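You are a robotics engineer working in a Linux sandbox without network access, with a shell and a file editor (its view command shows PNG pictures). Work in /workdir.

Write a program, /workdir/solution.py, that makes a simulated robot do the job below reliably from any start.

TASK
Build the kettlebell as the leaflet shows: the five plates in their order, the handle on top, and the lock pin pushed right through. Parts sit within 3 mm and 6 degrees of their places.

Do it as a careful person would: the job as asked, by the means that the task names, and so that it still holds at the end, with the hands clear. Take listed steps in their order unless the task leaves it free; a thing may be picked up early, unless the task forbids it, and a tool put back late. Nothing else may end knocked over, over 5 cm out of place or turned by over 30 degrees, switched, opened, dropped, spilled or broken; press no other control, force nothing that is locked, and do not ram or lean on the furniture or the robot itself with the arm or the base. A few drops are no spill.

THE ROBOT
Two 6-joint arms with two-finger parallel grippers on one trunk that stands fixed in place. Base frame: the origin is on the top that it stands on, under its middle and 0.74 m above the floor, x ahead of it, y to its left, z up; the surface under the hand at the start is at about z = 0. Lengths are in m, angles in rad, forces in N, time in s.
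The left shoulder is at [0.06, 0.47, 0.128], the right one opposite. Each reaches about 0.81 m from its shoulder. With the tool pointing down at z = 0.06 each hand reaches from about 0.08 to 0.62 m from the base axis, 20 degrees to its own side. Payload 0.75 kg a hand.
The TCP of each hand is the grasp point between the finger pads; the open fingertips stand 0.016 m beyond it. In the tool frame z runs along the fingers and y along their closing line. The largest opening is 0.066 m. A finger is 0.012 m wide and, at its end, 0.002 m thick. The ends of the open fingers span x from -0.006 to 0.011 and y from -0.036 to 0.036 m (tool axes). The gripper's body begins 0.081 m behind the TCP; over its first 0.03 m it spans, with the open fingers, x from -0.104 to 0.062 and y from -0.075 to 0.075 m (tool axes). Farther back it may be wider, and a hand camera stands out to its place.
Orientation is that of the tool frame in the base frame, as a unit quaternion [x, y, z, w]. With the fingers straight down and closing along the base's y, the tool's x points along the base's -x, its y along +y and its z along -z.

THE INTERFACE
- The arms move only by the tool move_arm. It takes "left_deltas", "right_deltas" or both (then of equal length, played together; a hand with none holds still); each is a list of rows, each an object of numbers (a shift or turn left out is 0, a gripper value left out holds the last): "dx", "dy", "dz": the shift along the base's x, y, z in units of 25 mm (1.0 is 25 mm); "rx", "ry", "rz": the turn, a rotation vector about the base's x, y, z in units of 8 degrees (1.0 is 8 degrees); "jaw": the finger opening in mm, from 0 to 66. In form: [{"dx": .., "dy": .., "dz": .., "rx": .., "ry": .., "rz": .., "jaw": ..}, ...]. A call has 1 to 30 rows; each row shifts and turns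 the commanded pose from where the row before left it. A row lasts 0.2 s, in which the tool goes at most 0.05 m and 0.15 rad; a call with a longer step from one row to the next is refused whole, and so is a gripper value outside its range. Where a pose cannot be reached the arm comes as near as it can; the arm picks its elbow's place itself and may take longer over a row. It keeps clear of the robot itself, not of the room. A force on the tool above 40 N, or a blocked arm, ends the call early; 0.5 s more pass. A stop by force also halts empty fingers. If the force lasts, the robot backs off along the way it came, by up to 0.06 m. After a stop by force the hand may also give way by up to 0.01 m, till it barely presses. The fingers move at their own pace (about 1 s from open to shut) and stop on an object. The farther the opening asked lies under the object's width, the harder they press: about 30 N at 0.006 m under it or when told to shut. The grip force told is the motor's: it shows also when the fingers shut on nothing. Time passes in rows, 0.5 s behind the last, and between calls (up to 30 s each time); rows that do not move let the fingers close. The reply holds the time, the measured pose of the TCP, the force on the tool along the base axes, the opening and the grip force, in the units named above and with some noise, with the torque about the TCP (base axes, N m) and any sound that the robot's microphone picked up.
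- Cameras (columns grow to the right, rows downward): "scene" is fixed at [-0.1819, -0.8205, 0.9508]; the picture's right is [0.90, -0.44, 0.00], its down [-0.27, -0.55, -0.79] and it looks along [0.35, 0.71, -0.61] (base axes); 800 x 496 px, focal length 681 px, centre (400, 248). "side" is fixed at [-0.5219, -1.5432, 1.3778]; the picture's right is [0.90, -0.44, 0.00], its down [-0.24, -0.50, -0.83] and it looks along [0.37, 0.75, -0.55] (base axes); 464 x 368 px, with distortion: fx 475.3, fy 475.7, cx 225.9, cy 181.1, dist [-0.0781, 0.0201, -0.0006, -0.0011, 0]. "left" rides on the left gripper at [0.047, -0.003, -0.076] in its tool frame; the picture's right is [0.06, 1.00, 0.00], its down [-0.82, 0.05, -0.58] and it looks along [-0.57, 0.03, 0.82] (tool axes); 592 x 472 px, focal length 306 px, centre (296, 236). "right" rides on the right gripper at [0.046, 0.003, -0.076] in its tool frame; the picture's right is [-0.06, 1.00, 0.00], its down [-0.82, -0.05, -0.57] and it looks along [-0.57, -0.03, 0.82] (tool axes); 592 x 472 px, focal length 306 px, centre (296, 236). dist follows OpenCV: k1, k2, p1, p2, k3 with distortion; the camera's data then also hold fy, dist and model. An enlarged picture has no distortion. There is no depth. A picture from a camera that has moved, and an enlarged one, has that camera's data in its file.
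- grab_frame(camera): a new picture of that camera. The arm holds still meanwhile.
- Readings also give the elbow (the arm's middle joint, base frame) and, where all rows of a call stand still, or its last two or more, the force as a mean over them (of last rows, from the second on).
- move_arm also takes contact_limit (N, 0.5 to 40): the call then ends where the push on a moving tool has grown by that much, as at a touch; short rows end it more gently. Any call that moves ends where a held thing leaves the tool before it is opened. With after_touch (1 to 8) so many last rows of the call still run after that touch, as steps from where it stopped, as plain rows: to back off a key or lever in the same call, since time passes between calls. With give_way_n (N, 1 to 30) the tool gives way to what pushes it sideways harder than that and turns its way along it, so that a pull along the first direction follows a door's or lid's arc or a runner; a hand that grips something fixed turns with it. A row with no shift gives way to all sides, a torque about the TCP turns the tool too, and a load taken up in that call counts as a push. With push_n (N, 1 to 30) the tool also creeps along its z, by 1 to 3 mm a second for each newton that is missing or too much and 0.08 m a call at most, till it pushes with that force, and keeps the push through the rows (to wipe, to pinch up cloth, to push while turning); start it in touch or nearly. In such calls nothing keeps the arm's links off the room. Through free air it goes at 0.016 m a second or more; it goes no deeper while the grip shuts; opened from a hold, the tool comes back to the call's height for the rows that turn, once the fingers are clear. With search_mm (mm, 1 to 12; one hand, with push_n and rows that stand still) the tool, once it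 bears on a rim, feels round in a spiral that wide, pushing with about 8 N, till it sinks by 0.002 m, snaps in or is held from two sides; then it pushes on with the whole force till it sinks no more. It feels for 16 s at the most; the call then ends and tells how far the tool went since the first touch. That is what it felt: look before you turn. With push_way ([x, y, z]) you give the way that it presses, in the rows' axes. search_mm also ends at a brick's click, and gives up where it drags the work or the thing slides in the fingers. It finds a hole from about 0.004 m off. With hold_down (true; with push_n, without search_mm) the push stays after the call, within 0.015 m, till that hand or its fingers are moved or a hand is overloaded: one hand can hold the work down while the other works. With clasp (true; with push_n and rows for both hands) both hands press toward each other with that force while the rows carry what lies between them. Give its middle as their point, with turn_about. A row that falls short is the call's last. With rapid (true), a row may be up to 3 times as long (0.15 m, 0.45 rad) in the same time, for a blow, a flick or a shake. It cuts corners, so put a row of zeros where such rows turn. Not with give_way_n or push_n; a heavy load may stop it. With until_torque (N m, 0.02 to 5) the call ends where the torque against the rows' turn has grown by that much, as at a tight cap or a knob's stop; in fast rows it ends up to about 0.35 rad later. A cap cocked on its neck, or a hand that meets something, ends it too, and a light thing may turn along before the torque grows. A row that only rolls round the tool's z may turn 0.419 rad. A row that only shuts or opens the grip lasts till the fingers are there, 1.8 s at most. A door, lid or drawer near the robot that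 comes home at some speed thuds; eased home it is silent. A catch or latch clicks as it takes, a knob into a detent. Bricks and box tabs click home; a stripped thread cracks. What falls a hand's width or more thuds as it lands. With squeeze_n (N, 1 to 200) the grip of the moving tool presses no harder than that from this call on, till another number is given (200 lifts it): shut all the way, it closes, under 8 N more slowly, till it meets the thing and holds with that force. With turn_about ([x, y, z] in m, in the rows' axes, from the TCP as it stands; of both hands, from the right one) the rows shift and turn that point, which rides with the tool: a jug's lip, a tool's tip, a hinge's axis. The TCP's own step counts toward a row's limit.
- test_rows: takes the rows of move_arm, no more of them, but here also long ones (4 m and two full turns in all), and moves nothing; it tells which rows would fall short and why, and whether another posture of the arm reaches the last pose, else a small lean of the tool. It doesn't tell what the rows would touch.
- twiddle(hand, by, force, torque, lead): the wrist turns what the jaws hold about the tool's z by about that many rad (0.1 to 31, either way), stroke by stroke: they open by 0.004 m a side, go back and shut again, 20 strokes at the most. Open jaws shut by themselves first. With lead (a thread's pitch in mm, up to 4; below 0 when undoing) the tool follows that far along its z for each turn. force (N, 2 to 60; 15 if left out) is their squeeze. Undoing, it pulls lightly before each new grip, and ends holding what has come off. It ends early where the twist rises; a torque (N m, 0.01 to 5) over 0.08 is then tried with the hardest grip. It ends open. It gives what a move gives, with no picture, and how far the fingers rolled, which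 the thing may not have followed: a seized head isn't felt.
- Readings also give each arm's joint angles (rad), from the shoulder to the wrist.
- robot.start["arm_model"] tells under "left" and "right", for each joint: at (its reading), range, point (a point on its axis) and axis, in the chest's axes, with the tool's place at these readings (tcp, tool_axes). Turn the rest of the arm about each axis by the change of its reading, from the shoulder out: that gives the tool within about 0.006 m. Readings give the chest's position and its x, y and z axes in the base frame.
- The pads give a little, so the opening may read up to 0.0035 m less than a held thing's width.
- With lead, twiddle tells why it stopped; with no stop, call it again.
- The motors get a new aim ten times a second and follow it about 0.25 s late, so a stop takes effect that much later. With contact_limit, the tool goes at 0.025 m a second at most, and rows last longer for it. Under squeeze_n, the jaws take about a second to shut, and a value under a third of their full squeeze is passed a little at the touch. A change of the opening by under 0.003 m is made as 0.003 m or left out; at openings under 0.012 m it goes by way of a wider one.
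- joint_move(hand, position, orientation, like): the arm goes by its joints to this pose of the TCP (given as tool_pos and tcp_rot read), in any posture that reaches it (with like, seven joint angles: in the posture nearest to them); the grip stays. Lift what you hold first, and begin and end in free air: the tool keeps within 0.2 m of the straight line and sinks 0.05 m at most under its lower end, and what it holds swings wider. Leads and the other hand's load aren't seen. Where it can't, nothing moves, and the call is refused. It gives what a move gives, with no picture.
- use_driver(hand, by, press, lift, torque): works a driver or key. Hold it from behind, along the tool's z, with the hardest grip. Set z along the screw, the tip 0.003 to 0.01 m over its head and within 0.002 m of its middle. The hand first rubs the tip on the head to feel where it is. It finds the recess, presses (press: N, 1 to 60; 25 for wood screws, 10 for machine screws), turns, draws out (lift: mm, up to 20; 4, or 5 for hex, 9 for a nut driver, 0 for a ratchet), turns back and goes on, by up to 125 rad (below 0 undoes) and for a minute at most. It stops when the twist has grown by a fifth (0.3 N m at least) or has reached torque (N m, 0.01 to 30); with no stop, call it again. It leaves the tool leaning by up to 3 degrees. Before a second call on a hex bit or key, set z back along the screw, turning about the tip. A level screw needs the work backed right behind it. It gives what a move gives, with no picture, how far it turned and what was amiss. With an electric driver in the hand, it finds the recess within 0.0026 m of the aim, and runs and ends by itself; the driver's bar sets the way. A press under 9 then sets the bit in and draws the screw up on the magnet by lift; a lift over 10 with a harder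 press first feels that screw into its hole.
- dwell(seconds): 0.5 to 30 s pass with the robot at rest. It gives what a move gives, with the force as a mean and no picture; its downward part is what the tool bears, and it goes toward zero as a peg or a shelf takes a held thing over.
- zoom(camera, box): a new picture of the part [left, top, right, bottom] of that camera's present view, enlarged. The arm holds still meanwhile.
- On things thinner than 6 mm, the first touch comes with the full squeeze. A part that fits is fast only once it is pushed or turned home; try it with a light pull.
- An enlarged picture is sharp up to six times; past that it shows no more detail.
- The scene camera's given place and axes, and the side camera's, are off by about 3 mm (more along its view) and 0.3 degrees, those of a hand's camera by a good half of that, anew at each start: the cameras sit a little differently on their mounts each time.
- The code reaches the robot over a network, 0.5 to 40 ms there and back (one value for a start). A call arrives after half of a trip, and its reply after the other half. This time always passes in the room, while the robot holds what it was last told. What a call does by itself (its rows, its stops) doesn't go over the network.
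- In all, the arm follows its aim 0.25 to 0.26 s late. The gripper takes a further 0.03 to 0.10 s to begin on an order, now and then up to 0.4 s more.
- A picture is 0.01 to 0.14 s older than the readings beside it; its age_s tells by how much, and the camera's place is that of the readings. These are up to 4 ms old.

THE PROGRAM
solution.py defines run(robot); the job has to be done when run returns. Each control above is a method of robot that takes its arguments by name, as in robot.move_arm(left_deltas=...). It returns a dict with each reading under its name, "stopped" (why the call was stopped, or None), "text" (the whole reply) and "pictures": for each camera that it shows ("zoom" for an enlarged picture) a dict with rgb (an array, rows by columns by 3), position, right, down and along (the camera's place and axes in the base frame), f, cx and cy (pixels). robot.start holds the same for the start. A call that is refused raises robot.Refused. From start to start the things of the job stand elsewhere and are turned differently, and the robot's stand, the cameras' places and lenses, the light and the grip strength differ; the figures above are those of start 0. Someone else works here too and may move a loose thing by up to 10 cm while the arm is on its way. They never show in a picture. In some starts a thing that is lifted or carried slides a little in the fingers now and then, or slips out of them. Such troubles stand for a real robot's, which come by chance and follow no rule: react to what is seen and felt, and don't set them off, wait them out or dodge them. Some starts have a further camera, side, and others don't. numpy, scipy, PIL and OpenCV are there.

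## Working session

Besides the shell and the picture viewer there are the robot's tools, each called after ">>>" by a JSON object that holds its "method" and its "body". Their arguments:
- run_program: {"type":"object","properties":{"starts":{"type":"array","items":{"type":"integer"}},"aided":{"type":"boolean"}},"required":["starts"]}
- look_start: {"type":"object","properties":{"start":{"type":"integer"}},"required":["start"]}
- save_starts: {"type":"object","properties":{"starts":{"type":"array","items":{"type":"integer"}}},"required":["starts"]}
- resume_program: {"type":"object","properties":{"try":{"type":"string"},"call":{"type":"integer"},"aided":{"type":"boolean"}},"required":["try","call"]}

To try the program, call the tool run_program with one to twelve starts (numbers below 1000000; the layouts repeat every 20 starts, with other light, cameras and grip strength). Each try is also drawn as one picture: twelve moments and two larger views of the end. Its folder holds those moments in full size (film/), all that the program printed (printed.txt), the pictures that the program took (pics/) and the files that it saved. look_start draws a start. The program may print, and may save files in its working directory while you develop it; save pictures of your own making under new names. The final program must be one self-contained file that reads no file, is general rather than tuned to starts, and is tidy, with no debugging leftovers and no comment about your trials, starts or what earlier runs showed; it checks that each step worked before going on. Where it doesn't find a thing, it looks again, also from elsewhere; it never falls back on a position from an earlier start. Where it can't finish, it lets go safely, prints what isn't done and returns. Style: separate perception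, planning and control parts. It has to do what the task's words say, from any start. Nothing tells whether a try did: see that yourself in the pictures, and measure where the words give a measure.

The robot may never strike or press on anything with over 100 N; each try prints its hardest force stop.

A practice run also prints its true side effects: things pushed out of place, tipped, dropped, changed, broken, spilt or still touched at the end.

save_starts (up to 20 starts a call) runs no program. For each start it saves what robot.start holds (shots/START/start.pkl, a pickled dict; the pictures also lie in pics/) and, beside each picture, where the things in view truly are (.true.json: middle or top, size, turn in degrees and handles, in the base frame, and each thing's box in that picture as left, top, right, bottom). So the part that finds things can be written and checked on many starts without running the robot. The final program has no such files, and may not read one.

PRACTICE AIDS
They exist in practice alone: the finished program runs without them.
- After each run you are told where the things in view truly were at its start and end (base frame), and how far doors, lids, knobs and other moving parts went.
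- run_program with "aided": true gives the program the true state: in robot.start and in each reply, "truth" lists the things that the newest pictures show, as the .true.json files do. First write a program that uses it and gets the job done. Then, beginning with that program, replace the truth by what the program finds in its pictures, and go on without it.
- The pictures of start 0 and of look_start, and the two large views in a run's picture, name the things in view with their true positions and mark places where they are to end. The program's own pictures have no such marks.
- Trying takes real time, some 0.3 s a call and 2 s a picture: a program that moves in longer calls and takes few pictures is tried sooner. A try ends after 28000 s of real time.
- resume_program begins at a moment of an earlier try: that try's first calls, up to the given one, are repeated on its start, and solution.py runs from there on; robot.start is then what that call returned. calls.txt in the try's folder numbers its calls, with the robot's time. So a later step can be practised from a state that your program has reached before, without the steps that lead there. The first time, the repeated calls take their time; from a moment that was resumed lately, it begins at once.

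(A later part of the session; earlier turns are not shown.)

```bash
cd /workdir && ls && ls src dev && wc -l src/*.py && cat dev/build.py && diff -r src /tmp/src_031 && echo same
```

```text
dev
pics
runs
shots
solution.py
src
start0
dev:
brief.sh
build.py
camfit.py
cmps.py
drops.py
dump.py
ed.py
fit0.py
good_021.py
kin.py
lagtest.py
lib.py
mont.py
probe_head.py
sec.sh
shapefit.py
t.py
t2.py
t3.py
t4.py
t5.py
t6.py
t7.py
t8.py
thover.py
tins.py
tinv.py
tlie.py
tlie2.py
tpin.py
tplan.py
tseat.py
tsight.py
x1.py
x10.py
x2.py
x3.py
x4.py
x5.py
x6.py
x7.py
x8.py
x9.py

src:
a_base.py
b_shapes.py
c_track.py
d_find.py
e_kin.py
f_plan.py
g_arm.py
h_bench.py
i_job.py
    95 src/a_base.py
   203 src/b_shapes.py
   195 src/c_track.py
   381 src/d_find.py
   152 src/e_kin.py
   533 src/f_plan.py
   143 src/g_arm.py
   250 src/h_bench.py
   294 src/i_job.py
  2246 total
import glob,sys
extra=[a for a in sys.argv[1:] if a!='final']
s=''.join(open(f).read() for f in sorted(glob.glob('/workdir/src/*.py'))).rstrip('\n')+'\n'
if 'final' in sys.argv:
    s=''.join(l for l in s.splitlines(True) if not l.rstrip().endswith('# dev'))
    print('long lines',[i+1 for i,l in enumerate(s.split('\n')) if len(l)>120])
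for f in extra: s+='\n\n'+open(f).read()
compile(s,'solution.py','exec')
open('/workdir/solution.py','w').write(s)
same
```

```bash
cd /workdir && cat src/a_*.py src/b_*.py src/c_*.py
```

```text
"""Builds the kettlebell: five plates and the handle go over the post, the pin locks them."""
import copy
import functools
import itertools
from dataclasses import dataclass, field, replace

import cv2
import numpy as np
from scipy.ndimage import gaussian_filter1d
from scipy.spatial import ConvexHull
from scipy.spatial.distance import cdist
from scipy.spatial.transform import Rotation

MM = 0.001
DEG = np.pi / 180
X, Y, Z = np.eye(3)
import sys  # dev
np.set_printoptions(precision=1, suppress=True, linewidth=250)  # dev
LOG = []  # dev
def log(*a): print(*a, file=LOG[0] if LOG else sys.stdout)  # dev
def dump(*a): pass  # dev
def six(T): return np.r_[T[:3, 3] * 1000, np.degrees(rotvec(T))]  # dev
def st6(s): return np.r_[s[:3] * 1000, np.degrees(s[3:])]  # dev


# ----------------------------------------------------------------------------------------------
# Geometry: poses are 4 x 4 matrices
# ----------------------------------------------------------------------------------------------

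def pose(position=(0, 0, 0), rotation=None):
    result = np.eye(4)
    result[:3, 3] = position
    if rotation is not None:
        result[:3, :3] = rotation
    return result


def turn(rotvec):
    return cv2.Rodrigues(np.asarray(rotvec, float))[0]


def rotvec(matrix):
    return Rotation.from_matrix(matrix[:3, :3]).as_rotvec()


def spin(axis, angle):
    return pose(rotation=turn(np.asarray(axis) * angle))


def inv(frame):
    return pose(-frame[:3, :3].T @ frame[:3, 3], frame[:3, :3].T)


def apply(frame, points):
    return np.asarray(points) @ frame[:3, :3].T + frame[:3, 3]


def shifted(frame, shift):
    return pose(frame[:3, 3] + shift, frame[:3, :3])


def nudged(frame, step):
    """The frame shifted by step[:3] and turned about its own origin by step[3:]."""
    return pose(frame[:3, 3] + step[:3], turn(step[3:]) @ frame[:3, :3])


def step_between(start, end):
    return np.r_[end[:3, 3] - start[:3, 3], rotvec(end[:3, :3] @ start[:3, :3].T)]


def gap_between(start, end):
    """Distance and angle between two poses."""
    step = step_between(start, end)
    return np.linalg.norm(step[:3]), np.linalg.norm(step[3:])


def is_near(frame, other, distance, angle):
    return bool(np.all(np.array(gap_between(frame, other)) < (distance, angle)))


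def unit(vector):
    return vector / np.maximum(np.linalg.norm(vector, axis=-1, keepdims=True), 1e-12)


def heading(frame):
    return np.arctan2(frame[1, 0], frame[0, 0])


def standing(x, y, yaw, z=0.0):
    return pose((x, y, z), turn(Z * yaw))


def tilt_of(frame):
    return np.arccos(np.clip(frame[2, 2], -1, 1))


# ----------------------------------------------------------------------------------------------
# Shapes of the parts
# ----------------------------------------------------------------------------------------------

class Solid:
    """A convex piece of a part. Its tone names the picture channel in which its outline shows."""

    def __init__(self, vertices, tone=None):
        hull = ConvexHull(vertices)
        self.vertices = hull.points[hull.vertices]
        self.planes = np.unique(np.round(hull.equations, 5), axis=0)
        self.middle = self.vertices.mean(axis=0)
        self.radius = np.linalg.norm(self.vertices - self.middle, axis=1).max()
        self.tone = tone

    def entry(self, origin, rays, margin):
        """For rays origin + s * ray: the s at which each enters the solid, else infinity."""
        slope = rays @ self.planes[:, :3].T
        room = margin - self.planes[:, 3] - self.planes[:, :3] @ origin
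        s = room / np.where(np.abs(slope) < 1e-12, 1e-12, slope)
        enter = np.where(slope < 0, s, -np.inf).max(axis=1)
        leave = np.where(slope >= 0, s, np.inf).min(axis=1)
        return np.where((enter < leave) & (leave > 0), enter, np.inf)

    def distance(self, points):
        return (points @ self.planes[:, :3].T + self.planes[:, 3]).max(axis=1)


@dataclass
class Rim:
    """The edge of a hole, seen while the face that it lies in is turned to the camera."""
    points: np.ndarray
    facing: np.ndarray
    tone: str


@dataclass
class Shape:
    solids: list
    rims: list = field(default_factory=list)


def rounded_rectangle(length, width, radius, z, facets=5):
    arc = np.linspace(0, np.pi / 2, facets + 1)
    corner = np.c_[length / 2 - radius + radius * np.cos(arc), width / 2 - radius + radius * np.sin(arc)]
    ring = np.vstack([corner, corner[::-1] * (-1, 1), -corner, corner[::-1] * (1, -1)])
    return np.c_[ring, np.full(len(ring), z)]


def rounded_block(length, width, radius, bottom, top, edge, tone):
    rings = []
    for angle in np.linspace(0, np.pi / 2, 3):
        inset, drop = edge * (1 - np.cos(angle)), edge * (1 - np.sin(angle))
        for z in (bottom + drop, top - drop):
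            rings.append(rounded_rectangle(length - 2 * inset, width - 2 * inset, radius - inset, z))
    return Solid(np.vstack(rings) * MM, tone)


def circle(centre, axis, radius, facets=24):
    u = unit(np.cross(axis, Y if abs(axis[1]) < 0.9 else X))
    angles = np.linspace(0, 2 * np.pi, facets, endpoint=False)[:, None]
    return np.asarray(centre) + radius * (np.cos(angles) * u + np.sin(angles) * np.cross(axis, u))


def lathed(profile, tone):
    """A solid round the x axis from (x, radius) pairs."""
    return Solid(np.vstack([circle(X * x, X, radius) for x, radius in profile]) * MM, tone)


def tube(path, radius, tone):
    path = np.asarray(path, float)
    ways = unit(np.diff(path, axis=0))
    tangents = unit(np.vstack([ways[:1], ways[:-1] + ways[1:], ways[-1:]]))
    rings = [circle(point, tangent, radius) for point, tangent in zip(path, tangents)]
    return [Solid(np.vstack(pair) * MM, tone) for pair in zip(rings, rings[1:])]


def box(low, high):
    return Solid(np.array(list(itertools.product(*zip(low, high)))) * MM)


ORDER = ("teal", "yellow", "red", "yellow", "teal", "handle", "pin")  # as the leaflet shows
PLATE_LENGTHS = {"teal": 112, "yellow": 128, "red": 138}
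MASSES = {"teal": 0.49, "yellow": 0.57, "red": 0.62, "handle": 0.45, "pin": 0.05}  # kg
PLATE_THICKNESS = 13 * MM
BASE_TOP, POST_TOP = 22 * MM, 116 * MM
BAR_HEIGHT, CROSS_HOLE = 105 * MM, 14 * MM
KNOB_LENGTH, SHAFT_LENGTH = 29 * MM, 64 * MM


def plate_shape(colour):
    return Shape([rounded_block(PLATE_LENGTHS[colour], 56, 16.8, 0, 13, 2.7, colour)])


def base_shape():
    foot = rounded_block(104, 76, 21.8, 1.8, 22, 2.8, "dark")
    post = rounded_block(20.1, 20.1, 3.2, 19, 116, 3.15, "steel")
    return Shape([foot, post], [Rim(circle((0, 10 * s, 102), Y, 5) * MM, s * Y, "light") for s in (1, -1)])


def handle_shape():
    half = [(37.1, 24), (62.3, 57.2), (65.3, 62.7), (66.4, 68.9), (66.6, 81.7), (65.3, 91.8), (61, 99.1),
            (53.9, 103.5), (43.7, 104.9)]
    path = [(x, 0, z) for x, z in half] + [(-x, 0, z) for x, z in half[::-1]]
    block = rounded_block(98.3, 56, 14.1, 0, 28.1, 3.1, "dark")
    return Shape([block] + tube(path, 12.5, "dark"))


def pin_shape():
    """The origin is where the shaft leaves the knob; x points to the tip."""
    knob = lathed([(-29, 8.2), (-28.2, 10.1), (-26.3, 11), (0, 11)], "orange")
    return Shape([knob, lathed([(0, 4), (59.9, 4), (64, 2)], "steel")])


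def leaflet_shape():
    """The origin is the middle of the board's lower edge; it leans back along x."""
    board = [(x + d, y, z) for x, z in ((0, 0), (147, 265)) for y in (-210, 210) for d in (0, 2)]
    prop = [(x, y, z) for x, z in ((10, 0), (193, 0), (140, 230)) for y in (-205, 205)]
    return Shape([Solid(np.array(board) * MM, "light"), Solid(np.array(prop) * MM)])


def column(*discs):
    return Solid(np.vstack([circle(centre, Z, radius, 12) for centre, radius in discs]) * MM)


def pedestal_shape():
    """The foot of an arm."""
    flange = [(x, y, z) for a, b in ((102, 43), (43, 102)) for x in (a, -a) for y in (b, -b) for z in (0, 9)]
    return Shape([Solid(np.array(flange) * MM), column(((0, 0, 0), 74), ((0, 0, 170), 74)),
                  box((-215, -55, 0), (0, 55, 62))])


def trunk_shape():
    return Shape([column(((0, 0, 0), 47), ((0, 0, 100), 47)), column(((0, 0, 90), 30), ((-150, 0, 600), 35))])


SHAPES = {**{colour: plate_shape(colour) for colour in PLATE_LENGTHS},
          "base": base_shape(), "handle": handle_shape(), "pin": pin_shape(), "leaflet": leaflet_shape(),
          "trunk": trunk_shape(), "pedestal": pedestal_shape(), "cradle": Shape([box((0, -22, 0), (43, 22, 15))]),
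          "fence": Shape([box((0, -900, 0), (300, 900, 270))])}  # stands in for the leaflet till that is found


@dataclass(eq=False)
class Thing:
    kind: str
    frame: np.ndarray
    doubt: float = 0.0  # how far off its place may be

    @property
    def body(self):
        return SHAPES[self.kind], self.frame

    @property
    def place(self):
        return self.frame[:3, 3]


def likenesses(kind, frame):
    """The frames in which a part looks and fits the same."""
    if kind == "pin":
        return [frame @ spin(X, roll) for roll in np.arange(-75, 76, 15) * DEG]
    return [frame, frame @ spin(Z, np.pi)]


def most_alike(kind, frame, other):
    return min(likenesses(kind, frame), key=lambda alike: gap_between(alike, other)[1])


def lowest(kind, frame):
    return min(apply(frame, solid.vertices)[:, 2].min() for solid in SHAPES[kind].solids)


def stance(kind, roll=0, pitch=0):
    """A part tipped by these angles (degrees) and resting on the table, with its origin above (0, 0)."""
    frame = spin(Y, pitch * DEG) @ spin(X, roll * DEG)
    return shifted(frame, -Z * lowest(kind, frame))


def usual_stance(kind):
    """How a thing is laid out: upright, and the pin with its tip raised by the cradle."""
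    return stance(kind, pitch=-13) if kind == "pin" else np.eye(4)


def odd_stances(kind):
    """How a part may lie after a fall: propped on other things, it may be tipped any way."""
    most_roll = {"pin": 0, "handle": 180}.get(kind, 90)
    return [stance(kind, roll, pitch) for pitch in (0, 12, -12, 28, -28, 46, -46, 64, -64, 82, -82)
            for roll in np.linspace(0, most_roll, 1 + round(most_roll * np.cos(pitch * DEG) / 17))]


def finger_shape(opening):
    """Both fingers in the tool frame."""
    corners = np.array([(-6, 0, 16), (7, 0, 16), (-6, 3, 16), (7, 3, 16), (-18, 17, -18), (18, 17, -18),
                        (-31, 3, -52), (29, 3, -52), (-31, 28, -52), (29, 28, -52),
                        (-24, 4, -80), (22, 4, -80), (-24, 30, -80), (22, 30, -80)]) * MM
    return Shape([Solid((corners + Y * opening / 2) * (1, side, 1)) for side in (1, -1)])


OPEN = 66 * MM
PALM = Shape([box((-24, -77, -108), (24, 77, -80)), box((-42, -35, -240), (34, 35, -100)),
              box((-120, -27, -150), (-40, 27, -100)), box((20, -13, -98), (63, 13, -70))])


# ----------------------------------------------------------------------------------------------
# Perception: pictures, and the fit of a part's outline to the edges in them
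# ----------------------------------------------------------------------------------------------

# Mixes of red, green and blue that fall from the inside of an outline to its outside.
TONES = {
    "teal": (-1.0, 0.55, 0.45), "yellow": (0.7, 0.3, -1.0), "red": (1.0, -0.55, -0.45),
    "orange": (1.0, -0.2, -0.8), "dark": (-0.33, -0.34, -0.33), "light": (0.33, 0.34, 0.33),
}


class View:
    """A picture with its camera; `frame` takes camera coordinates to the base frame."""

    def __init__(self, picture):
        axes = np.array([picture["right"], picture["down"], picture["along"]]).T
        self.frame = pose(picture["position"], Rotation.from_matrix(axes).as_matrix())
        self.f = float(picture["f"])
        self.centre = np.array([picture["cx"], picture["cy"]], float)
        self.rgb = np.asarray(picture["rgb"], np.float32)
        self.size = np.array(self.rgb.shape[1::-1])
        self.blockers = []
        self.hsv = None

    @property
    def eye(self):
        return self.frame[:3, 3]

    def pixels(self, points):
        """Where points given in camera coordinates show."""
        return self.centre + self.f * points[..., :2] / np.maximum(points[..., 2:], 1e-3)

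    def project(self, points):
        return self.pixels(apply(inv(self.frame), points))

    def inside(self, pixels, border=0):
        return ((pixels > border) & (pixels < self.size - border)).all(axis=-1)

    def sample(self, pixels):
        grid = (pixels - 0.5).astype(np.float32)
        return cv2.remap(self.rgb, grid[..., 0], grid[..., 1], cv2.INTER_LINEAR, borderMode=cv2.BORDER_REPLICATE)


@dataclass
class Outline:
    """Points along a part's visible edges (part frame), with the outward way in the picture."""
    points: np.ndarray
    normals: np.ndarray
    tones: np.ndarray

    def only(self, keep):
        return Outline(self.points[keep], self.normals[keep], self.tones[keep])


def along_ring(ring, view, in_camera, spacing):
    """Evenly spaced points on a closed convex ring and their outward normals in the picture."""
    closed = np.vstack([ring, ring[:1]])
    way = np.r_[0, np.cumsum(np.linalg.norm(np.diff(closed, axis=0), axis=1))]
    count = max(16, int(way[-1] / spacing))
    at = (np.arange(count) + 0.5) * way[-1] / count
    points = np.c_[tuple(np.interp(at, way, closed[:, i]) for i in range(3))]
    corners = view.pixels(apply(in_camera, closed))
    sides = np.diff(corners, axis=0)
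    sense = np.sign(np.sum(corners[:-1, 0] * sides[:, 1] - corners[:-1, 1] * sides[:, 0]))
    normals = unit(np.c_[sides[:, 1], -sides[:, 0]]) * sense
    return points, normals[np.searchsorted(way, at) - 1]


def hidden(viewpoint, points, blockers, margin):
    """Which points (base frame) lie behind one of the (shape, pose) blockers."""
    result = np.zeros(len(points), bool)
    for shape, frame in blockers:
        eye = apply(inv(frame), viewpoint)
        rays = apply(inv(frame), points) - eye
        for solid in shape.solids:
            result |= solid.entry(eye, rays, margin) < 1
    return result


def outline_of(shape, frame, view, blockers=()):
    in_camera = inv(view.frame) @ frame
    eye = inv(in_camera)[:3, 3]
    spacing = np.clip(4 * np.linalg.norm(eye) / view.f, 0.5 * MM, 6 * MM)
    points, normals, tones, owners = [np.zeros((0, 3))], [np.zeros((0, 2))], [], []
    for index, solid in enumerate(shape.solids):
        corners = apply(in_camera, solid.vertices)
        if solid.tone is None or corners[:, 2].min() < 5 * MM:
            continue
        hull = cv2.convexHull(view.pixels(corners).astype(np.float32), returnPoints=False)[:, 0]
        ring, outward = along_ring(solid.vertices[hull], view, in_camera, spacing)
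        points.append(ring), normals.append(outward)
        tones += [solid.tone] * len(ring)
        owners += [index] * len(ring)
    for rim in shape.rims:
        if unit(eye - rim.points.mean(axis=0)) @ rim.facing > 0.25:
            ring, outward = along_ring(rim.points, view, in_camera, spacing / 2)
            points.append(ring), normals.append(-outward)
            tones += [rim.tone] * len(ring)
            owners += [-1] * len(ring)
    outline = Outline(np.vstack(points), np.vstack(normals), np.array(tones))
    keep = view.inside(view.pixels(apply(in_camera, outline.points)), 3)
    outline, owners = outline.only(keep), np.array(owners, int)[keep]
    keep = ~hidden(view.eye, apply(frame, outline.points), [*view.blockers, *blockers], 1.5 * MM)
    rays = outline.points - eye
    short_of_face = 1 - 2 * MM / np.linalg.norm(rays, axis=1)
    for index, solid in enumerate(shape.solids):
        entry = solid.entry(eye, rays, 0.3 * MM)
        merges = (outline.tones == solid.tone) & (owners >= 0) & np.isfinite(entry)
        keep &= (owners == index) | ~(merges | (entry < short_of_face))
    return outline.only(keep)


def find_edges(view, pixels, outline, reach):
    """Offset along each normal to the best edge within reach, and how strong that edge is."""
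    offsets = np.arange(-reach - 3, reach + 3.1, 0.5)
    colours = view.sample(pixels[:, None] + offsets[:, None] * outline.normals[:, None])
    slopes = -gaussian_filter1d(colours, 1.8, axis=1, order=1, mode="nearest") * 2
    mixes = np.array([TONES.get(tone, TONES["light"]) for tone in outline.tones]).reshape(-1, 3)
    fall = np.einsum("nkc,nc->nk", slopes, mixes)
    steel = outline.tones == "steel"
    fall[steel] = np.linalg.norm(slopes[steel], axis=2) / np.sqrt(3)
    peaks = (fall >= np.roll(fall, 1, axis=1)) & (fall > np.roll(fall, -1, axis=1)) & (np.abs(offsets) <= reach)
    inner = np.roll(colours - colours.mean(axis=2, keepdims=True), 4, axis=1)
    right_hue = np.einsum("nkc,nc->nk", unit(inner), unit(mixes)) > np.cos(30 * DEG)
    peaks &= right_hue | (np.abs(mixes.sum(axis=1, keepdims=True)) > 0.5)
    score = np.where(peaks, np.sqrt(np.maximum(fall, 0)) * (1 - 0.5 * (offsets / reach) ** 2), 0)
    best = np.clip(score.argmax(axis=1), 1, len(offsets) - 2)
    rows = np.arange(len(best))
    before, peak, after = fall[rows, best - 1], fall[rows, best], fall[rows, best + 1]
    fraction = (before - after) / np.minimum(2 * (before - 2 * peak + after), -1e-6)
    return offsets[best] + 0.5 * np.clip(fraction, -1, 1), np.where(score[rows, best] > 0, peak, 0)


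@dataclass
class Fit:
    frame: np.ndarray
    total: int  # points of the outline that are in view
    count: int  # those of them that lie on an edge
    spread: np.ndarray = None  # covariance of a step of the pose

    @property
    def support(self):
        return self.count / max(self.total, 1)

    @property
    def merit(self):
        return self.support ** 2 * np.sqrt(self.count)


def edge_equations(shape, frame, view, blockers, reach, edges=None):
    """Finds the edges near a posed shape. Gives its outline, the edges' places and their weights."""
    outline = outline_of(shape, frame, view, blockers)
    if len(outline.points) == 0:
        return outline, np.zeros((0, 2)), np.zeros(0)
    pixels = view.project(apply(frame, outline.points))
    offsets, strength = find_edges(view, pixels, outline, reach)
    return outline, pixels + offsets[:, None] * outline.normals, np.clip((strength - 1.0) / 4.0, 0, 1)


def misses(frame, view, outline, edges):
    """How far the edges lie from the outline (pixels), and its change with a step of the pose."""
    world = apply(frame, outline.points)
    camera = apply(inv(view.frame), world)
    miss = np.sum((edges - view.pixels(camera)) * outline.normals, axis=1)
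    slant = np.sum(outline.normals * camera[:, :2], axis=1) / camera[:, 2]
    gradient = (np.c_[outline.normals, -slant] * view.f / camera[:, 2:]) @ view.frame[:3, :3].T
    return miss, np.c_[gradient, np.cross(world - frame[:3, 3], gradient)]


def fit_pose(pieces, guess, views, slack, reaches=(12, 6, 3, 2), blockers=()):
    """Fits a rigid group of (shape, pose in the group) pieces to the edges in the views.

    slack: how far the pose may be from the guess, as six standard deviations (m and rad, base axes).
    """
    frame, stiffness = guess, np.diag(1 / np.square(slack))
    for reach in reaches:
        found = []
        for view, (index, (shape, place)) in itertools.product(views, enumerate(pieces)):
            others = [(s, frame @ p) for i, (s, p) in enumerate(pieces) if i != index]
            outline, edges, weights = edge_equations(shape, frame @ place, view, [*blockers, *others], reach)
            outline.points = apply(place, outline.points)
            found.append((view, outline, edges, weights))
        weights = np.concatenate([f[3] for f in found])
        if len(weights) < 12:
            return Fit(frame, 0, 0)
        for width in np.geomspace(reach, max(reach / 3, 0.8), 5):
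            miss, slope = (np.concatenate(a) for a in zip(*(misses(frame, *f[:3]) for f in found)))
            weight = weights / (1 + (miss / width) ** 2) ** 2 / max(1.0, width) ** 2
            normal = slope.T @ (slope * weight[:, None]) + stiffness
            pull = slope.T @ (weight * miss) - stiffness @ step_between(guess, frame)
            frame = nudged(frame, np.linalg.solve(normal, pull))
    on_edge = (np.abs(miss) < 1.2) & (weights > 0.1)
    return Fit(frame, len(on_edge), int(on_edge.sum()), np.linalg.inv(normal))
```

```bash
cd /workdir && cat src/d_*.py src/e_*.py
```

```text
# ----------------------------------------------------------------------------------------------
# Perception: finding the parts
# ----------------------------------------------------------------------------------------------

WORK_AREA = ((-0.09, 0.72), (-0.58, 0.62))
ON_TABLE = np.array([20 * MM, 20 * MM, 5 * MM, 1 * DEG, 1 * DEG, 10 * DEG])
FLAT = np.array([10 * MM, 10 * MM, 0.2 * MM, 0.05 * DEG, 0.05 * DEG, 10 * DEG])
TUMBLED = np.array([20 * MM, 20 * MM, 12 * MM, 10 * DEG, 10 * DEG, 10 * DEG])
ALL_ROUND = np.arange(0, 360, 15) * DEG


@functools.lru_cache(maxsize=None)
def area_grid(spacing):
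    xs, ys = (np.arange(low, high, spacing) for low, high in WORK_AREA)
    return np.array([(x, y, 0.0) for x in xs for y in ys])


def balanced_hsv(view):
    """Hue in degrees, saturation, and brightness as a multiple of the bare table's."""
    if view.hsv is None:
        pixels = view.project(area_grid(0.02))
        pixels = pixels[view.inside(pixels)].astype(int)
        colours = view.rgb[pixels[:, 1], pixels[:, 0]] if len(pixels) > 30 else view.rgb.reshape(-1, 3)[::97]
        grey = colours[np.ptp(colours, axis=1) < 0.27 * colours.max(axis=1) + 1]
        level = grey.mean(axis=1)
        bright = level > 0.55 * np.percentile(level, 90)
        white = np.median(grey[bright], axis=0)
        view.hsv = cv2.cvtColor(cv2.GaussianBlur(view.rgb / white, (0, 0), 0.7).astype(np.float32), cv2.COLOR_RGB2HSV)
    return view.hsv


def colour_mask(view, kind):
    hue, saturation, value = np.moveaxis(balanced_hsv(view), 2, 0)
    if kind in ("base", "handle"):
        return (value < 0.62) & (saturation < 0.4)
    if kind == "leaflet":
        return (value > 1.12) & (saturation < 0.25)
    middle, width, least = {"teal": (178, 22, 0.33), "yellow": (45, 11, 0.55), "red": (0, 11, 0.45),
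                            "pin": (21, 10, 0.55)}[kind]
    return (np.abs((hue - middle + 180) % 360 - 180) < width) & (saturation > least) & (value > 0.25)


def open_mask(view, blockers):
    """Pixels that none of the blockers covers."""
    covered = np.zeros(view.rgb.shape[:2], np.uint8)
    for shape, frame in [*view.blockers, *blockers]:
        for solid in shape.solids:
            corners = apply(inv(view.frame) @ frame, solid.vertices)
            if corners[:, 2].max() > 0.01:
                cv2.fillConvexPoly(covered, cv2.convexHull(view.pixels(corners).astype(np.int32)), 1)
    return covered == 0


def probes(kind):
    """Points that lie within a part, and points beside it, in the part's frame."""
    if kind in PLATE_LENGTHS:
        length = PLATE_LENGTHS[kind]
        inner = [(x, y, 8) for x in np.linspace(-length / 2 + 9, length / 2 - 9, 6) for y in (-19, 19)]
        outer = rounded_rectangle(length + 26, 82, 28, 6, 2)
    elif kind == "base":
        inner = [(x, y, 12) for x in (-42, -20, 20, 42) for y in (-28, 0, 28)]
        outer = rounded_rectangle(140, 112, 40, 10, 2)
    elif kind == "handle":
        inner = [solid.middle / MM for solid in SHAPES[kind].solids[1:]] + [(-22, 0, 105), (22, 0, 105)]
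        inner += [(x, y, 14) for x in (-38, 0, 38) for y in (-18, 18)]
        outer = [(x, y, z) for x, z in ((-98, 85), (98, 85), (-72, 10), (72, 10)) for y in (-15, 15)]
        outer += [(x, 0, z) for x in (-30, 0, 30) for z in (68, 136)] + [(0, -50, 5), (0, 50, 5)]
    elif kind == "pin":
        inner = [(x, y, 0) for x in (-23, -14, -5) for y in (-5, 5)]
        outer = [(x, y, 0) for x in (-24, -4) for y in (-22, 22)] + [(-42, 0, 0), (14, 0, 0)]
    else:
        def on_board(pairs):
            return [(0.485 * up, across, 0.875 * up) for across, up in pairs]
        across, ups = np.linspace(-190, 190, 9), np.linspace(20, 280, 6)
        inner = on_board([(a, u) for a in across for u in (12, 292)] + [(a, u) for a in (-200, 200) for u in ups])
        outer = on_board([(a, 320) for a in across] + [(a, u) for a in (-228, 228) for u in ups])
        outer += [(-18, a, 0) for a in across]
    return np.array(inner) * MM, np.array(outer) * MM


def probe_scores(view, mask, clear, inner, outer):
    """How well the probes of each candidate (first axis) agree with the colour mask."""
    shares = []
    for points in (inner, outer):
        pixels = view.project(points)
        columns, rows = np.moveaxis(np.clip(pixels, 0, view.size - 1).astype(int), -1, 0)
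        seen = view.inside(pixels) & clear[rows, columns]
        shares.append(((mask[rows, columns] & seen).sum(axis=-1), seen.sum(axis=-1), points.shape[-2]))
    (hits, seen, total), (stray, seen_beside, total_beside) = shares
    return (hits / np.maximum(seen, 0.6 * total) * np.minimum(1, 2.5 * seen_beside / total_beside)
            - stray / np.maximum(seen_beside, 1))


def matches(kind, rest, view, mask, clear):
    """(score, pose) for the few places where a part that rests in a certain way agrees best with a colour mask."""
    inner, outer = probes(kind)
    places = area_grid({"pin": 5 * MM, "leaflet": 12 * MM}.get(kind, 8 * MM))
    if kind == "leaflet":
        places, yaws = places[places[:, 0] > 0.25], np.arange(-24, 25, 4) * DEG
    else:
        spots = Z * apply(rest, SHAPES[kind].solids[0].middle) + np.array([0 * X, X, -X, Y, -Y]) * 16 * MM
        pixels = view.project(places[:, None] + spots)
        columns, rows = np.moveaxis(np.clip(pixels, 0, view.size - 1).astype(int), -1, 0)
        places, yaws = places[(mask[rows, columns] & clear[rows, columns] & view.inside(pixels)).any(axis=1)], ALL_ROUND
    if len(places) == 0:
        return []
    rests = [spin(Z, yaw) @ rest for yaw in yaws]
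    scores = np.array([probe_scores(view, mask, clear, places[:, None] + apply(turned, inner),
                                    places[:, None] + apply(turned, outer)) for turned in rests])
    found = []
    while len(found) < 4 and scores.max() > 0.45:
        yaw, place = np.unravel_index(scores.argmax(), scores.shape)
        found.append((scores.max(), shifted(rests[yaw], places[place])))
        scores[:, np.linalg.norm(places - places[place], axis=1) < 0.04] = 0
    return found


def candidates(kind, rests, view, blockers):
    """Rough poses of a kind of part that rests in one of some ways, the likeliest first."""
    mask, clear = colour_mask(view, kind), open_mask(view, blockers)
    found = [match for rest in rests for match in matches(kind, rest, view, mask, clear)]
    return [frame for _, frame in sorted(found, key=lambda match: -match[0])]


def visible_probes(kind, frame, view, blockers, margin=0.0):
    """The pixels of those probes within a part that a view shows."""
    points = apply(frame, probes(kind)[0])
    pixels = view.project(points)
    return pixels[view.inside(pixels, 4) & ~hidden(view.eye, points, [*view.blockers, *blockers], margin)].astype(int)


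def colour_share(kind, frame, view, blockers):
    """Share of the visible probes within the part that have its colour; 1 where too few show to tell."""
    pixels = visible_probes(kind, frame, view, blockers)
    return colour_mask(view, kind)[pixels[:, 1], pixels[:, 0]].mean() if len(pixels) >= 3 else 1.0


def reaches_for(view, place, off_by):
    """Shrinking distances (pixels) within which to seek the edges of a thing that may be so far off."""
    reach = np.clip(off_by * view.f / np.linalg.norm(place - view.eye), 5, 40)
    return np.round(np.geomspace(reach, 2, 2 + int(np.log2(reach))))


def refine(kind, guess, view, blockers=(), slack=ON_TABLE, off_by=10 * MM):
    """The part's pose near the guess, or None where the picture doesn't bear it out."""
    fit = fit_pose([(SHAPES[kind], np.eye(4))], guess, [view], slack, reaches_for(view, guess[:3, 3], off_by), blockers)
    enough = fit.support > (0.5 if kind == "leaflet" else 0.65) and fit.count >= 20
    return fit if enough and colour_share(kind, fit.frame, view, blockers) > 0.7 else None


def confirm(kind, guess, view, blockers, slack):
    """The pose of a part that was just seen at the guess, from close by; None if it has gone from there."""
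    fit = best_of(fit_pose([(SHAPES[kind], np.eye(4))], guess, [view], slack, reaches_for(view, guess[:3, 3], off_by),
                           blockers) for off_by in (8 * MM, 3 * MM))
    if fit.total < 30:
        fit = Fit(guess, 1, 1)  # too little of its outline is in view to tell more than its colour does
    return fit if fit.support > 0.5 and colour_share(kind, fit.frame, view, blockers) > 0.55 else None


def pin_guesses(frame, view, blockers):
    """The knob alone doesn't tell where the pin points: the turns about it that meet the most edges."""
    def edge_share(guess):
        weights = edge_equations(SHAPES["pin"], guess, view, blockers, 5)[2]
        return weights.sum() / max(len(weights), 1)
    knob = pose(apply(frame, -X * KNOB_LENGTH / 2))
    return sorted((knob @ spin(Z, yaw) @ inv(knob) @ frame for yaw in ALL_ROUND), key=edge_share)[-6:]


def best_of(fits):
    return max(filter(None, fits), key=lambda fit: fit.support, default=None)


def best_fit(kind, guesses, view, blockers, **options):
    return best_of(refine(kind, guess, view, blockers, **options) for guess in guesses)


def fits_from(kind, guesses, view, blockers, slack):
    """The fits that a view bears out, one for each guess at most."""
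    fits = [best_fit(kind, pin_guesses(guess, view, blockers) if kind == "pin" else [guess], view, blockers, slack=slack)
            for guess in guesses]
    return [fit for fit in fits if fit and len(visible_probes(kind, fit.frame, view, blockers)) >= 3]


def likelihood(kind, fit):
    """A fit's merit; a part that lies level is likelier than one that is tipped."""
    return fit.merit * (1.0 if kind == "pin" or tilt_of(fit.frame) < 3 * DEG else 0.85)


def sight_base(view, expected, blockers):
    """The base as a hand's camera shows it while that camera's pose is still some degrees off."""
    slack = np.array([30 * MM, 30 * MM, 15 * MM, 5 * DEG, 5 * DEG, 10 * DEG])
    best = refine("base", expected, view, blockers, slack, 5 * MM)
    if best is None or best.support < 0.93:
        near = [most_alike("base", guess, expected) for guess in candidates("base", [np.eye(4)], view, blockers)
                if gap_between(guess, expected)[0] < 0.09]
        leaning = [nudged(guess, np.r_[0, 0, 0, lean * 4 * DEG]) for guess in near for lean in (0 * X, X, -X, Y, -Y)]
        best = best_of([best, best_fit("base", leaning, view, blockers, slack=slack, off_by=12 * MM)])
    return best if best and best.support > 0.85 and best.count > 60 else None


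def sight_kettlebell(views, kettlebell, blockers):
    """The pose of the base with the parts that are on it, wherever it stands now; or None."""
    base, top = kettlebell[0].frame, kettlebell[-1]
    tops = [most_alike(top.kind, guess, top.frame)
            for view in views for guess in candidates(top.kind, [pose(Z * top.place)], view, [])]
    pieces = [(SHAPES[thing.kind], inv(base) @ thing.frame) for thing in kettlebell]
    fits = [fit_pose(pieces, guess @ inv(top.frame) @ base, views, ON_TABLE,
                     reaches_for(views[0], guess[:3, 3], 10 * MM), blockers) for guess in [top.frame, *tops]]
    log('    kettlebell', len(views), [(st6(step_between(base, f.frame)), round(f.support, 2), f.count) for f in sorted(fits, key=lambda f: -f.merit)[:3]])  # dev
    best = max(fits, key=lambda fit: fit.merit)
    return standing(*best.frame[:2, 3], heading(best.frame)) if best.support > 0.5 and best.count > 40 else None


def plain_to_see(thing, view, blockers):
    """Whether a view would show most of a thing, and large enough to tell."""
    pixels = visible_probes(thing.kind, thing.frame, view, blockers, 4 * MM)
    return (len(pixels) > 0.8 * len(probes(thing.kind)[0])
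            and np.ptp(pixels, axis=0).max() > (12 if thing.kind == "pin" else 35))


def doubt_at(view, place):
    """How far off a view may locate a thing on the table."""
    ray = place - view.eye
    return 0.015 * (ray @ ray) / abs(ray[2])


def grounded(kind, frame):
    """The pose shifted onto the table, where the part is seen in it or just above it."""
    height = lowest(kind, frame)
    return shifted(frame, -Z * height) if height < 7 * MM else frame


class Inventory:
    """What is known to be on the table."""

    def __init__(self, shoulders):
        self.base, self.loose, self.built = None, [], []
        self.tumbled = None  # the kind of a part that may have fallen
        self.fixtures = [Thing("trunk", np.eye(4))] + [Thing("pedestal", pose(at * (1, 1, 0))) for at in shoulders]

    @property
    def kettlebell(self):
        return [self.base, *self.built] if self.base else []

    def bodies(self, but=None):
        return [thing.body for thing in self.fixtures + self.loose + self.kettlebell if thing is not but]

    def move_kettlebell(self, base):
        move = base @ inv(self.base.frame)
        for thing in self.kettlebell:
            thing.frame = move @ thing.frame

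    @property
    def anchor(self):
        """The piece of the kettlebell by which the next part is lined up."""
        return next((thing for thing in self.built if thing.kind == "handle"), self.base)

    def build_in(self, thing, frame):
        self.loose.remove(thing)
        self.built.append(Thing(thing.kind, frame))
        self.tumbled = None

    def of_kind(self, kind):
        return [thing for thing in self.loose if thing.kind == kind]

    def lacks(self, kind):
        wanted = ORDER[len(self.built):].count(kind) if kind in ORDER else 1
        return len(self.of_kind(kind)) < wanted

    def outdated(self, thing, view):
        """Whether a view tells better where a thing is, or shows that it has gone."""
        others = self.bodies(thing)
        if thing.kind == "leaflet" or not plain_to_see(thing, view, others):
            return False
        return (doubt_at(view, thing.place) < max(thing.doubt, 8 * MM)
                or colour_share(thing.kind, thing.frame, view, others) < 0.3)

    def update(self, view, target=None):
        """Corrects the things that the view shows, forgets those that have gone and adds new ones."""
        for kind in sorted(("leaflet", "handle", "pin", *PLATE_LENGTHS), key=lambda kind: kind != self.tumbled):
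            outdated = [thing for thing in self.of_kind(kind) if thing is target or self.outdated(thing, view)]
            self.loose = [thing for thing in self.loose if thing not in outdated]
            for fit in self.detect(kind, view, [thing.frame for thing in outdated]) if self.lacks(kind) else ():
                thing = Thing(kind, grounded(kind, fit.frame), doubt_at(view, fit.frame[:3, 3]))
                if self.lacks(kind) and self.is_new(thing, view):
                    self.admit(thing)

    def detect(self, kind, view, known):
        """Fits of a kind of part to one view, the likeliest first. known: poses to try as well."""
        blockers = self.bodies()
        fits = fits_from(kind, candidates(kind, [usual_stance(kind)], view, blockers) + known, view, blockers, ON_TABLE)
        if kind == self.tumbled:
            on_stack = pose(Z * (BASE_TOP + len(self.built) * PLATE_THICKNESS))
            guesses = candidates(kind, odd_stances(kind) + [on_stack], view, self.lookalikes(kind))
            guesses = itertools.islice((guess for guess in guesses if self.has_room(kind, guess, 20 * MM)), 30)
            fits += fits_from(kind, [*guesses, *known], view, blockers, TUMBLED)
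            fits = [fit for fit in fits if self.has_room(kind, fit.frame, 5 * MM + doubt_at(view, fit.frame[:3, 3]))]
        return sorted(fits, key=lambda fit: -likelihood(kind, fit))

    def lookalikes(self, kind):
        """The bodies of the known things that have the colour of a kind of part."""
        kinds = ("handle", "base", "trunk", "pedestal") if kind == "handle" else (kind,)
        return [thing.body for thing in self.fixtures + self.loose + self.kettlebell if thing.kind in kinds]

    def has_room(self, kind, frame, leeway):
        """Whether a part can be at that pose without being in the table, the robot or the kettlebell."""
        solid = [thing.body for thing in self.fixtures + self.kettlebell]
        return min(lowest(kind, frame), clearance(kind, frame, solid)) > -leeway

    def is_new(self, thing, view):
        """Whether a thing is more than a second reading of one that is known."""
        alike, shown = self.of_kind(thing.kind), visible_probes(thing.kind, thing.frame, view, self.bodies())
        apart = open_mask(view, [other.body for other in alike])[shown[:, 1], shown[:, 0]]
        return (apart.sum() >= max(3, len(shown) / 2)
                and all(np.linalg.norm(thing.place - other.place) > 0.025 for other in alike))

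    def admit(self, thing):
        self.loose.append(thing)
        if thing.kind == "pin" and self.tumbled != "pin":
            cradle = Thing("cradle", standing(*thing.place[:2], heading(thing.frame)))
            self.fixtures = [other for other in self.fixtures if other.kind != "cradle"] + [cradle]


# ----------------------------------------------------------------------------------------------
# Perception: where a part is against the kettlebell
# ----------------------------------------------------------------------------------------------

ARM_SLACK = np.r_[[1.0 * MM] * 3, [0.3 * DEG] * 3]
GRIP_SLACK = np.r_[[5 * MM] * 3, [5 * DEG] * 3]
SHAPE_ERROR = np.r_[[0.15 * MM] * 3, [0.1 * DEG] * 3]


def carried_over(spread, lever):
    """The covariance of a rigid step, as it shows at a point that far from its origin."""
    shift = np.eye(6)
    shift[:3, 3:] = np.cross(np.eye(3), lever).T
    return shift @ spread @ shift.T


def slipped_poses(frame, tool):
    """Poses into which a held part may have slid between the fingers."""
    held = inv(tool) @ frame
    return [tool @ pose(shift) @ spin(Y, angle * DEG) @ held
            for shift in (0 * X, 6 * MM * Z, 10 * MM * X, -10 * MM * X) for angle in (0, 12, -12, 28, -28, 48, -48)]


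def sight_anchor(anchor, view, blockers):
    """Where a view shows a piece of the kettlebell whose pose is known: that tells the camera's error."""
    return fit_pose([(SHAPES[anchor.kind], np.eye(4))], anchor.frame, [view], 2 * ARM_SLACK,
                    reaches_for(view, anchor.place, 3 * MM), blockers)


def realigned(view, anchor, fit, place):
    """The view with its camera's error taken out, and the covariance of what is left of it at some place."""
    if fit.support < 0.8 or fit.count < 60:
        return view, np.diag(ARM_SLACK ** 2)
    view, move, ray = copy.copy(view), anchor.frame @ inv(fit.frame), unit(place - view.eye)
    view.frame, view.blockers = move @ view.frame, [(shape, move @ frame) for shape, frame in view.blockers]
    spread = carried_over(fit.spread, place - anchor.place)
    spread[:3, :3] += np.outer(ray, ray) * (0.8 * MM) ** 2
    return view, spread


def sight_part(kind, guess, slack, view, blockers, tool):
    """A part's pose near the guess, or None. tool: the pose of a hand in which it may have slid."""
    fit = best_of(refine(kind, guess, view, blockers, slack, off_by) for off_by in (2 * MM, 5 * MM))
    if (fit is None or fit.support < 0.85) and tool is not None:
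        guesses = slipped_poses(guess, tool) + ([fit.frame] if fit else [])
        fit = best_fit(kind, guesses, view, blockers, slack=slack, off_by=6 * MM)
    return fit


def blend(fits):
    """The pose that several fits of it agree on best, or None if all of them failed."""
    fits = [fit for fit in fits if fit]
    if not fits:
        return None
    first, weights = fits[0].frame, [np.linalg.inv(fit.spread) / (1 + 100 * (1 - fit.support) ** 2) for fit in fits]
    pull = sum(weight @ step_between(first, fit.frame) for weight, fit in zip(weights, fits))
    return nudged(first, np.linalg.solve(sum(weights), pull))

# ----------------------------------------------------------------------------------------------
# Planning: the arm's kinematics and what is wrong with its readings
# ----------------------------------------------------------------------------------------------

class Chain:
    """One arm's joints. `errors` holds its root's displacement, joint offsets and camera mount."""

    ERROR_SPREAD = np.r_[[3 * MM] * 3, [0.3 * DEG] * 3, np.array([1.5, 1, 1, 2.5, 2.5, 2.5]) * DEG,
                         [1.5 * MM] * 2, 3 * MM, [0.2 * DEG] * 3]

    def __init__(self, model, chest):
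        self.used = [i for i, (low, high) in enumerate(model["range"]) if high > low]
        self.limits = np.array(model["range"])[self.used]
        self.zero = np.array(model["at"])[self.used]
        self.axes = unit(np.array(model["axis"])[self.used]) @ chest[:3, :3].T
        self.points = apply(chest, np.array(model["point"])[self.used])
        self.tool = chest @ pose(model["tcp"], Rotation.from_matrix(np.array(model["tool_axes"]).T).as_matrix())
        self.shoulder = self.points[1]
        self.mount = np.eye(4)  # the camera in the tool frame
        self.errors = np.zeros(18)

    def linkage(self, q):
        """Tool pose, joint axes and joint points by the readings' own model."""
        rotation, shift, axes, points = np.eye(3), np.zeros(3), [], []
        for axis, point, angle in zip(self.axes, self.points, q - self.zero):
            axes.append(rotation @ axis)
            points.append(rotation @ point + shift)
            rotation = rotation @ turn(axis * angle)
            shift = points[-1] - rotation @ point
        return pose(shift, rotation) @ self.tool, np.array(axes), np.array(points)

    def root(self):
        return nudged(pose(self.shoulder), self.errors[:6]) @ pose(-self.shoulder)

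    def true_tool(self, q):
        return self.root() @ self.linkage(q + self.errors[6:12])[0]

    def true_camera(self, q):
        return self.true_tool(q) @ self.mount @ nudged(np.eye(4), self.errors[12:])

    def jacobian(self, q):
        tool, axes, points = self.linkage(q)
        return tool, swings(axes, points, tool[:3, 3])

    def solve(self, tool, seed):
        """Joint readings at which the readings' model puts the tool there, or None."""
        q = np.array(seed, float)
        for _ in range(30):
            now, jacobian = self.jacobian(q)
            step = step_between(now, tool)
            if np.abs(step).max() < 1e-6:
                return q
            change = np.linalg.solve(jacobian.T @ jacobian + 1e-6 * np.eye(6), jacobian.T @ step)
            q += change * min(1.0, 0.5 / np.abs(change).max())
            q[2] = max(q[2], self.limits[2, 0])
        return None

    def reach(self, tool, seed=None):
        """Joint readings that truly put the tool there, elbow up and wrist bent down, or None."""
        tool = inv(self.root()) @ tool
        wrist = apply(tool, apply(inv(self.tool), self.points[4])) - self.shoulder
        if np.linalg.norm(wrist) > sum(np.linalg.norm(self.points[i] - self.points[2]) for i in (1, 4)):
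            return None
        q = self.solve(tool, self.first_guess(tool, wrist) if seed is None else seed + self.errors[6:12])
        if q is None:
            return None
        q -= self.errors[6:12]
        q[5] = (q[5] + np.pi) % (2 * np.pi) - np.pi
        return q if self.ease(q) > 0 else None

    def first_guess(self, tool, wrist):
        home = self.points[4] - self.shoulder
        swing = np.arctan2(wrist[1], wrist[0]) - np.arctan2(home[1], home[0])
        q = np.array([self.zero[0] + swing * np.sign(self.axes[0, 2]), 0.2, 1.4, 0.0, 1.5, 0.0])
        now, axes, _ = self.linkage(q)
        q[5] = np.arctan2(np.cross(now[:3, 0], tool[:3, 0]) @ axes[5], now[:3, 0] @ tool[:3, 0])
        return q

    def ease(self, q):
        """Distance (rad) from the joints' limits, the stretched elbow and the straight wrist."""
        return min((q - self.limits[:, 0]).min() - 0.05, (self.limits[:, 1] - q).min() - 0.05,
                   q[2] - 0.55, q[4] - 0.25, 2.0 - abs(q[3]))

    def moment(self, q, mass):
        """What the arm and a load of that mass weigh on the shoulder, in kg m."""
        tool, _, points = self.linkage(q)
        radii = np.linalg.norm((np.array([points[2], points[4], tool[:3, 3]]) - self.shoulder)[:, :2], axis=1)
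        return radii @ (0.8, 0.76, 0.4 + mass)

    def error_slopes(self, q, camera, place):
        """How a thing at that place, as this camera locates it, steps with each of the errors."""
        _, axes, points = self.linkage(q + self.errors[6:12])
        root, lens = self.root(), camera[:3, :3].T
        return np.hstack([slides(np.eye(3)), swings(np.eye(3), self.shoulder, place),
                          swings(axes @ root[:3, :3].T, apply(root, points), place),
                          slides(lens), swings(lens, camera[:3, 3], place)])


def slides(axes):
    return np.c_[axes, np.zeros_like(axes)].T


def swings(axes, points, place):
    return np.c_[np.cross(axes, place - points), axes].T


class Sighting:
    """A hand's picture of the kettlebell's base, kept to fit the arm's errors to."""

    def __init__(self, chain, view, q):
        self.chain, self.view, self.q = chain, view, q
        self.seen = self.whiten = None

    def calibrated_view(self):
        self.view.frame = self.chain.true_camera(self.q)
        self.view.blockers[0] = (self.view.blockers[0][0], self.chain.true_tool(self.q))
        return self.view

    def measure(self, base):
        """Finds the base in the camera's frame, and what takes a step of it to standard deviations."""
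        fit = sight_base(self.calibrated_view(), base, [])
        self.seen = fit and inv(self.view.frame) @ fit.frame
        if fit:
            spread = fit.spread / 4 + np.diag(np.r_[[0.25 * MM] * 3, [0.08 * DEG] * 3] ** 2)
            self.whiten = np.linalg.inv(np.linalg.cholesky(spread))


def calibrate(chains, sightings, base):
    """Fits the chains' errors and the base's place on the table to the sightings. Gives that place."""
    sightings = [sighting for sighting in sightings if sighting.seen is not None]
    prior = np.diag(np.r_[np.tile(Chain.ERROR_SPREAD ** -2, len(chains)), 1, 1, 1])
    on_table, weights = np.eye(6)[:, [0, 1, 5]], np.ones(len(sightings))
    for _ in range(8 if sightings else 0):
        slopes, misses = np.zeros((len(sightings), 6, len(prior))), []
        for slope, sighting in zip(slopes, sightings):
            chain = sighting.chain
            camera, first = chain.true_camera(sighting.q), 18 * chains.index(chain)
            misses.append(sighting.whiten @ step_between(camera @ sighting.seen, base))
            slope[:, first:first + 18] = sighting.whiten @ chain.error_slopes(sighting.q, camera, base[:3, 3])
            slope[:, -3:] = -sighting.whiten @ on_table
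        slope = (slopes * weights[:, None, None]).reshape(-1, len(prior))
        present = np.r_[np.concatenate([chain.errors for chain in chains]), 0, 0, 0]
        change = np.linalg.solve(slope.T @ slope + prior,
                                 slope.T @ (np.array(misses) * weights[:, None]).ravel() - prior @ present)
        for index, chain in enumerate(chains):
            chain.errors = chain.errors + change[18 * index:18 * index + 18]
        base = nudged(base, on_table @ change[-3:])
        misfits = np.linalg.norm(np.array(misses) - slopes @ change, axis=1)
        weights = 1 / np.sqrt(1 + (misfits / max(4.0, 2 * np.median(misfits))) ** 4)
    if len(sightings) > 12: log("    misfits", misfits)  # dev
    return base
```

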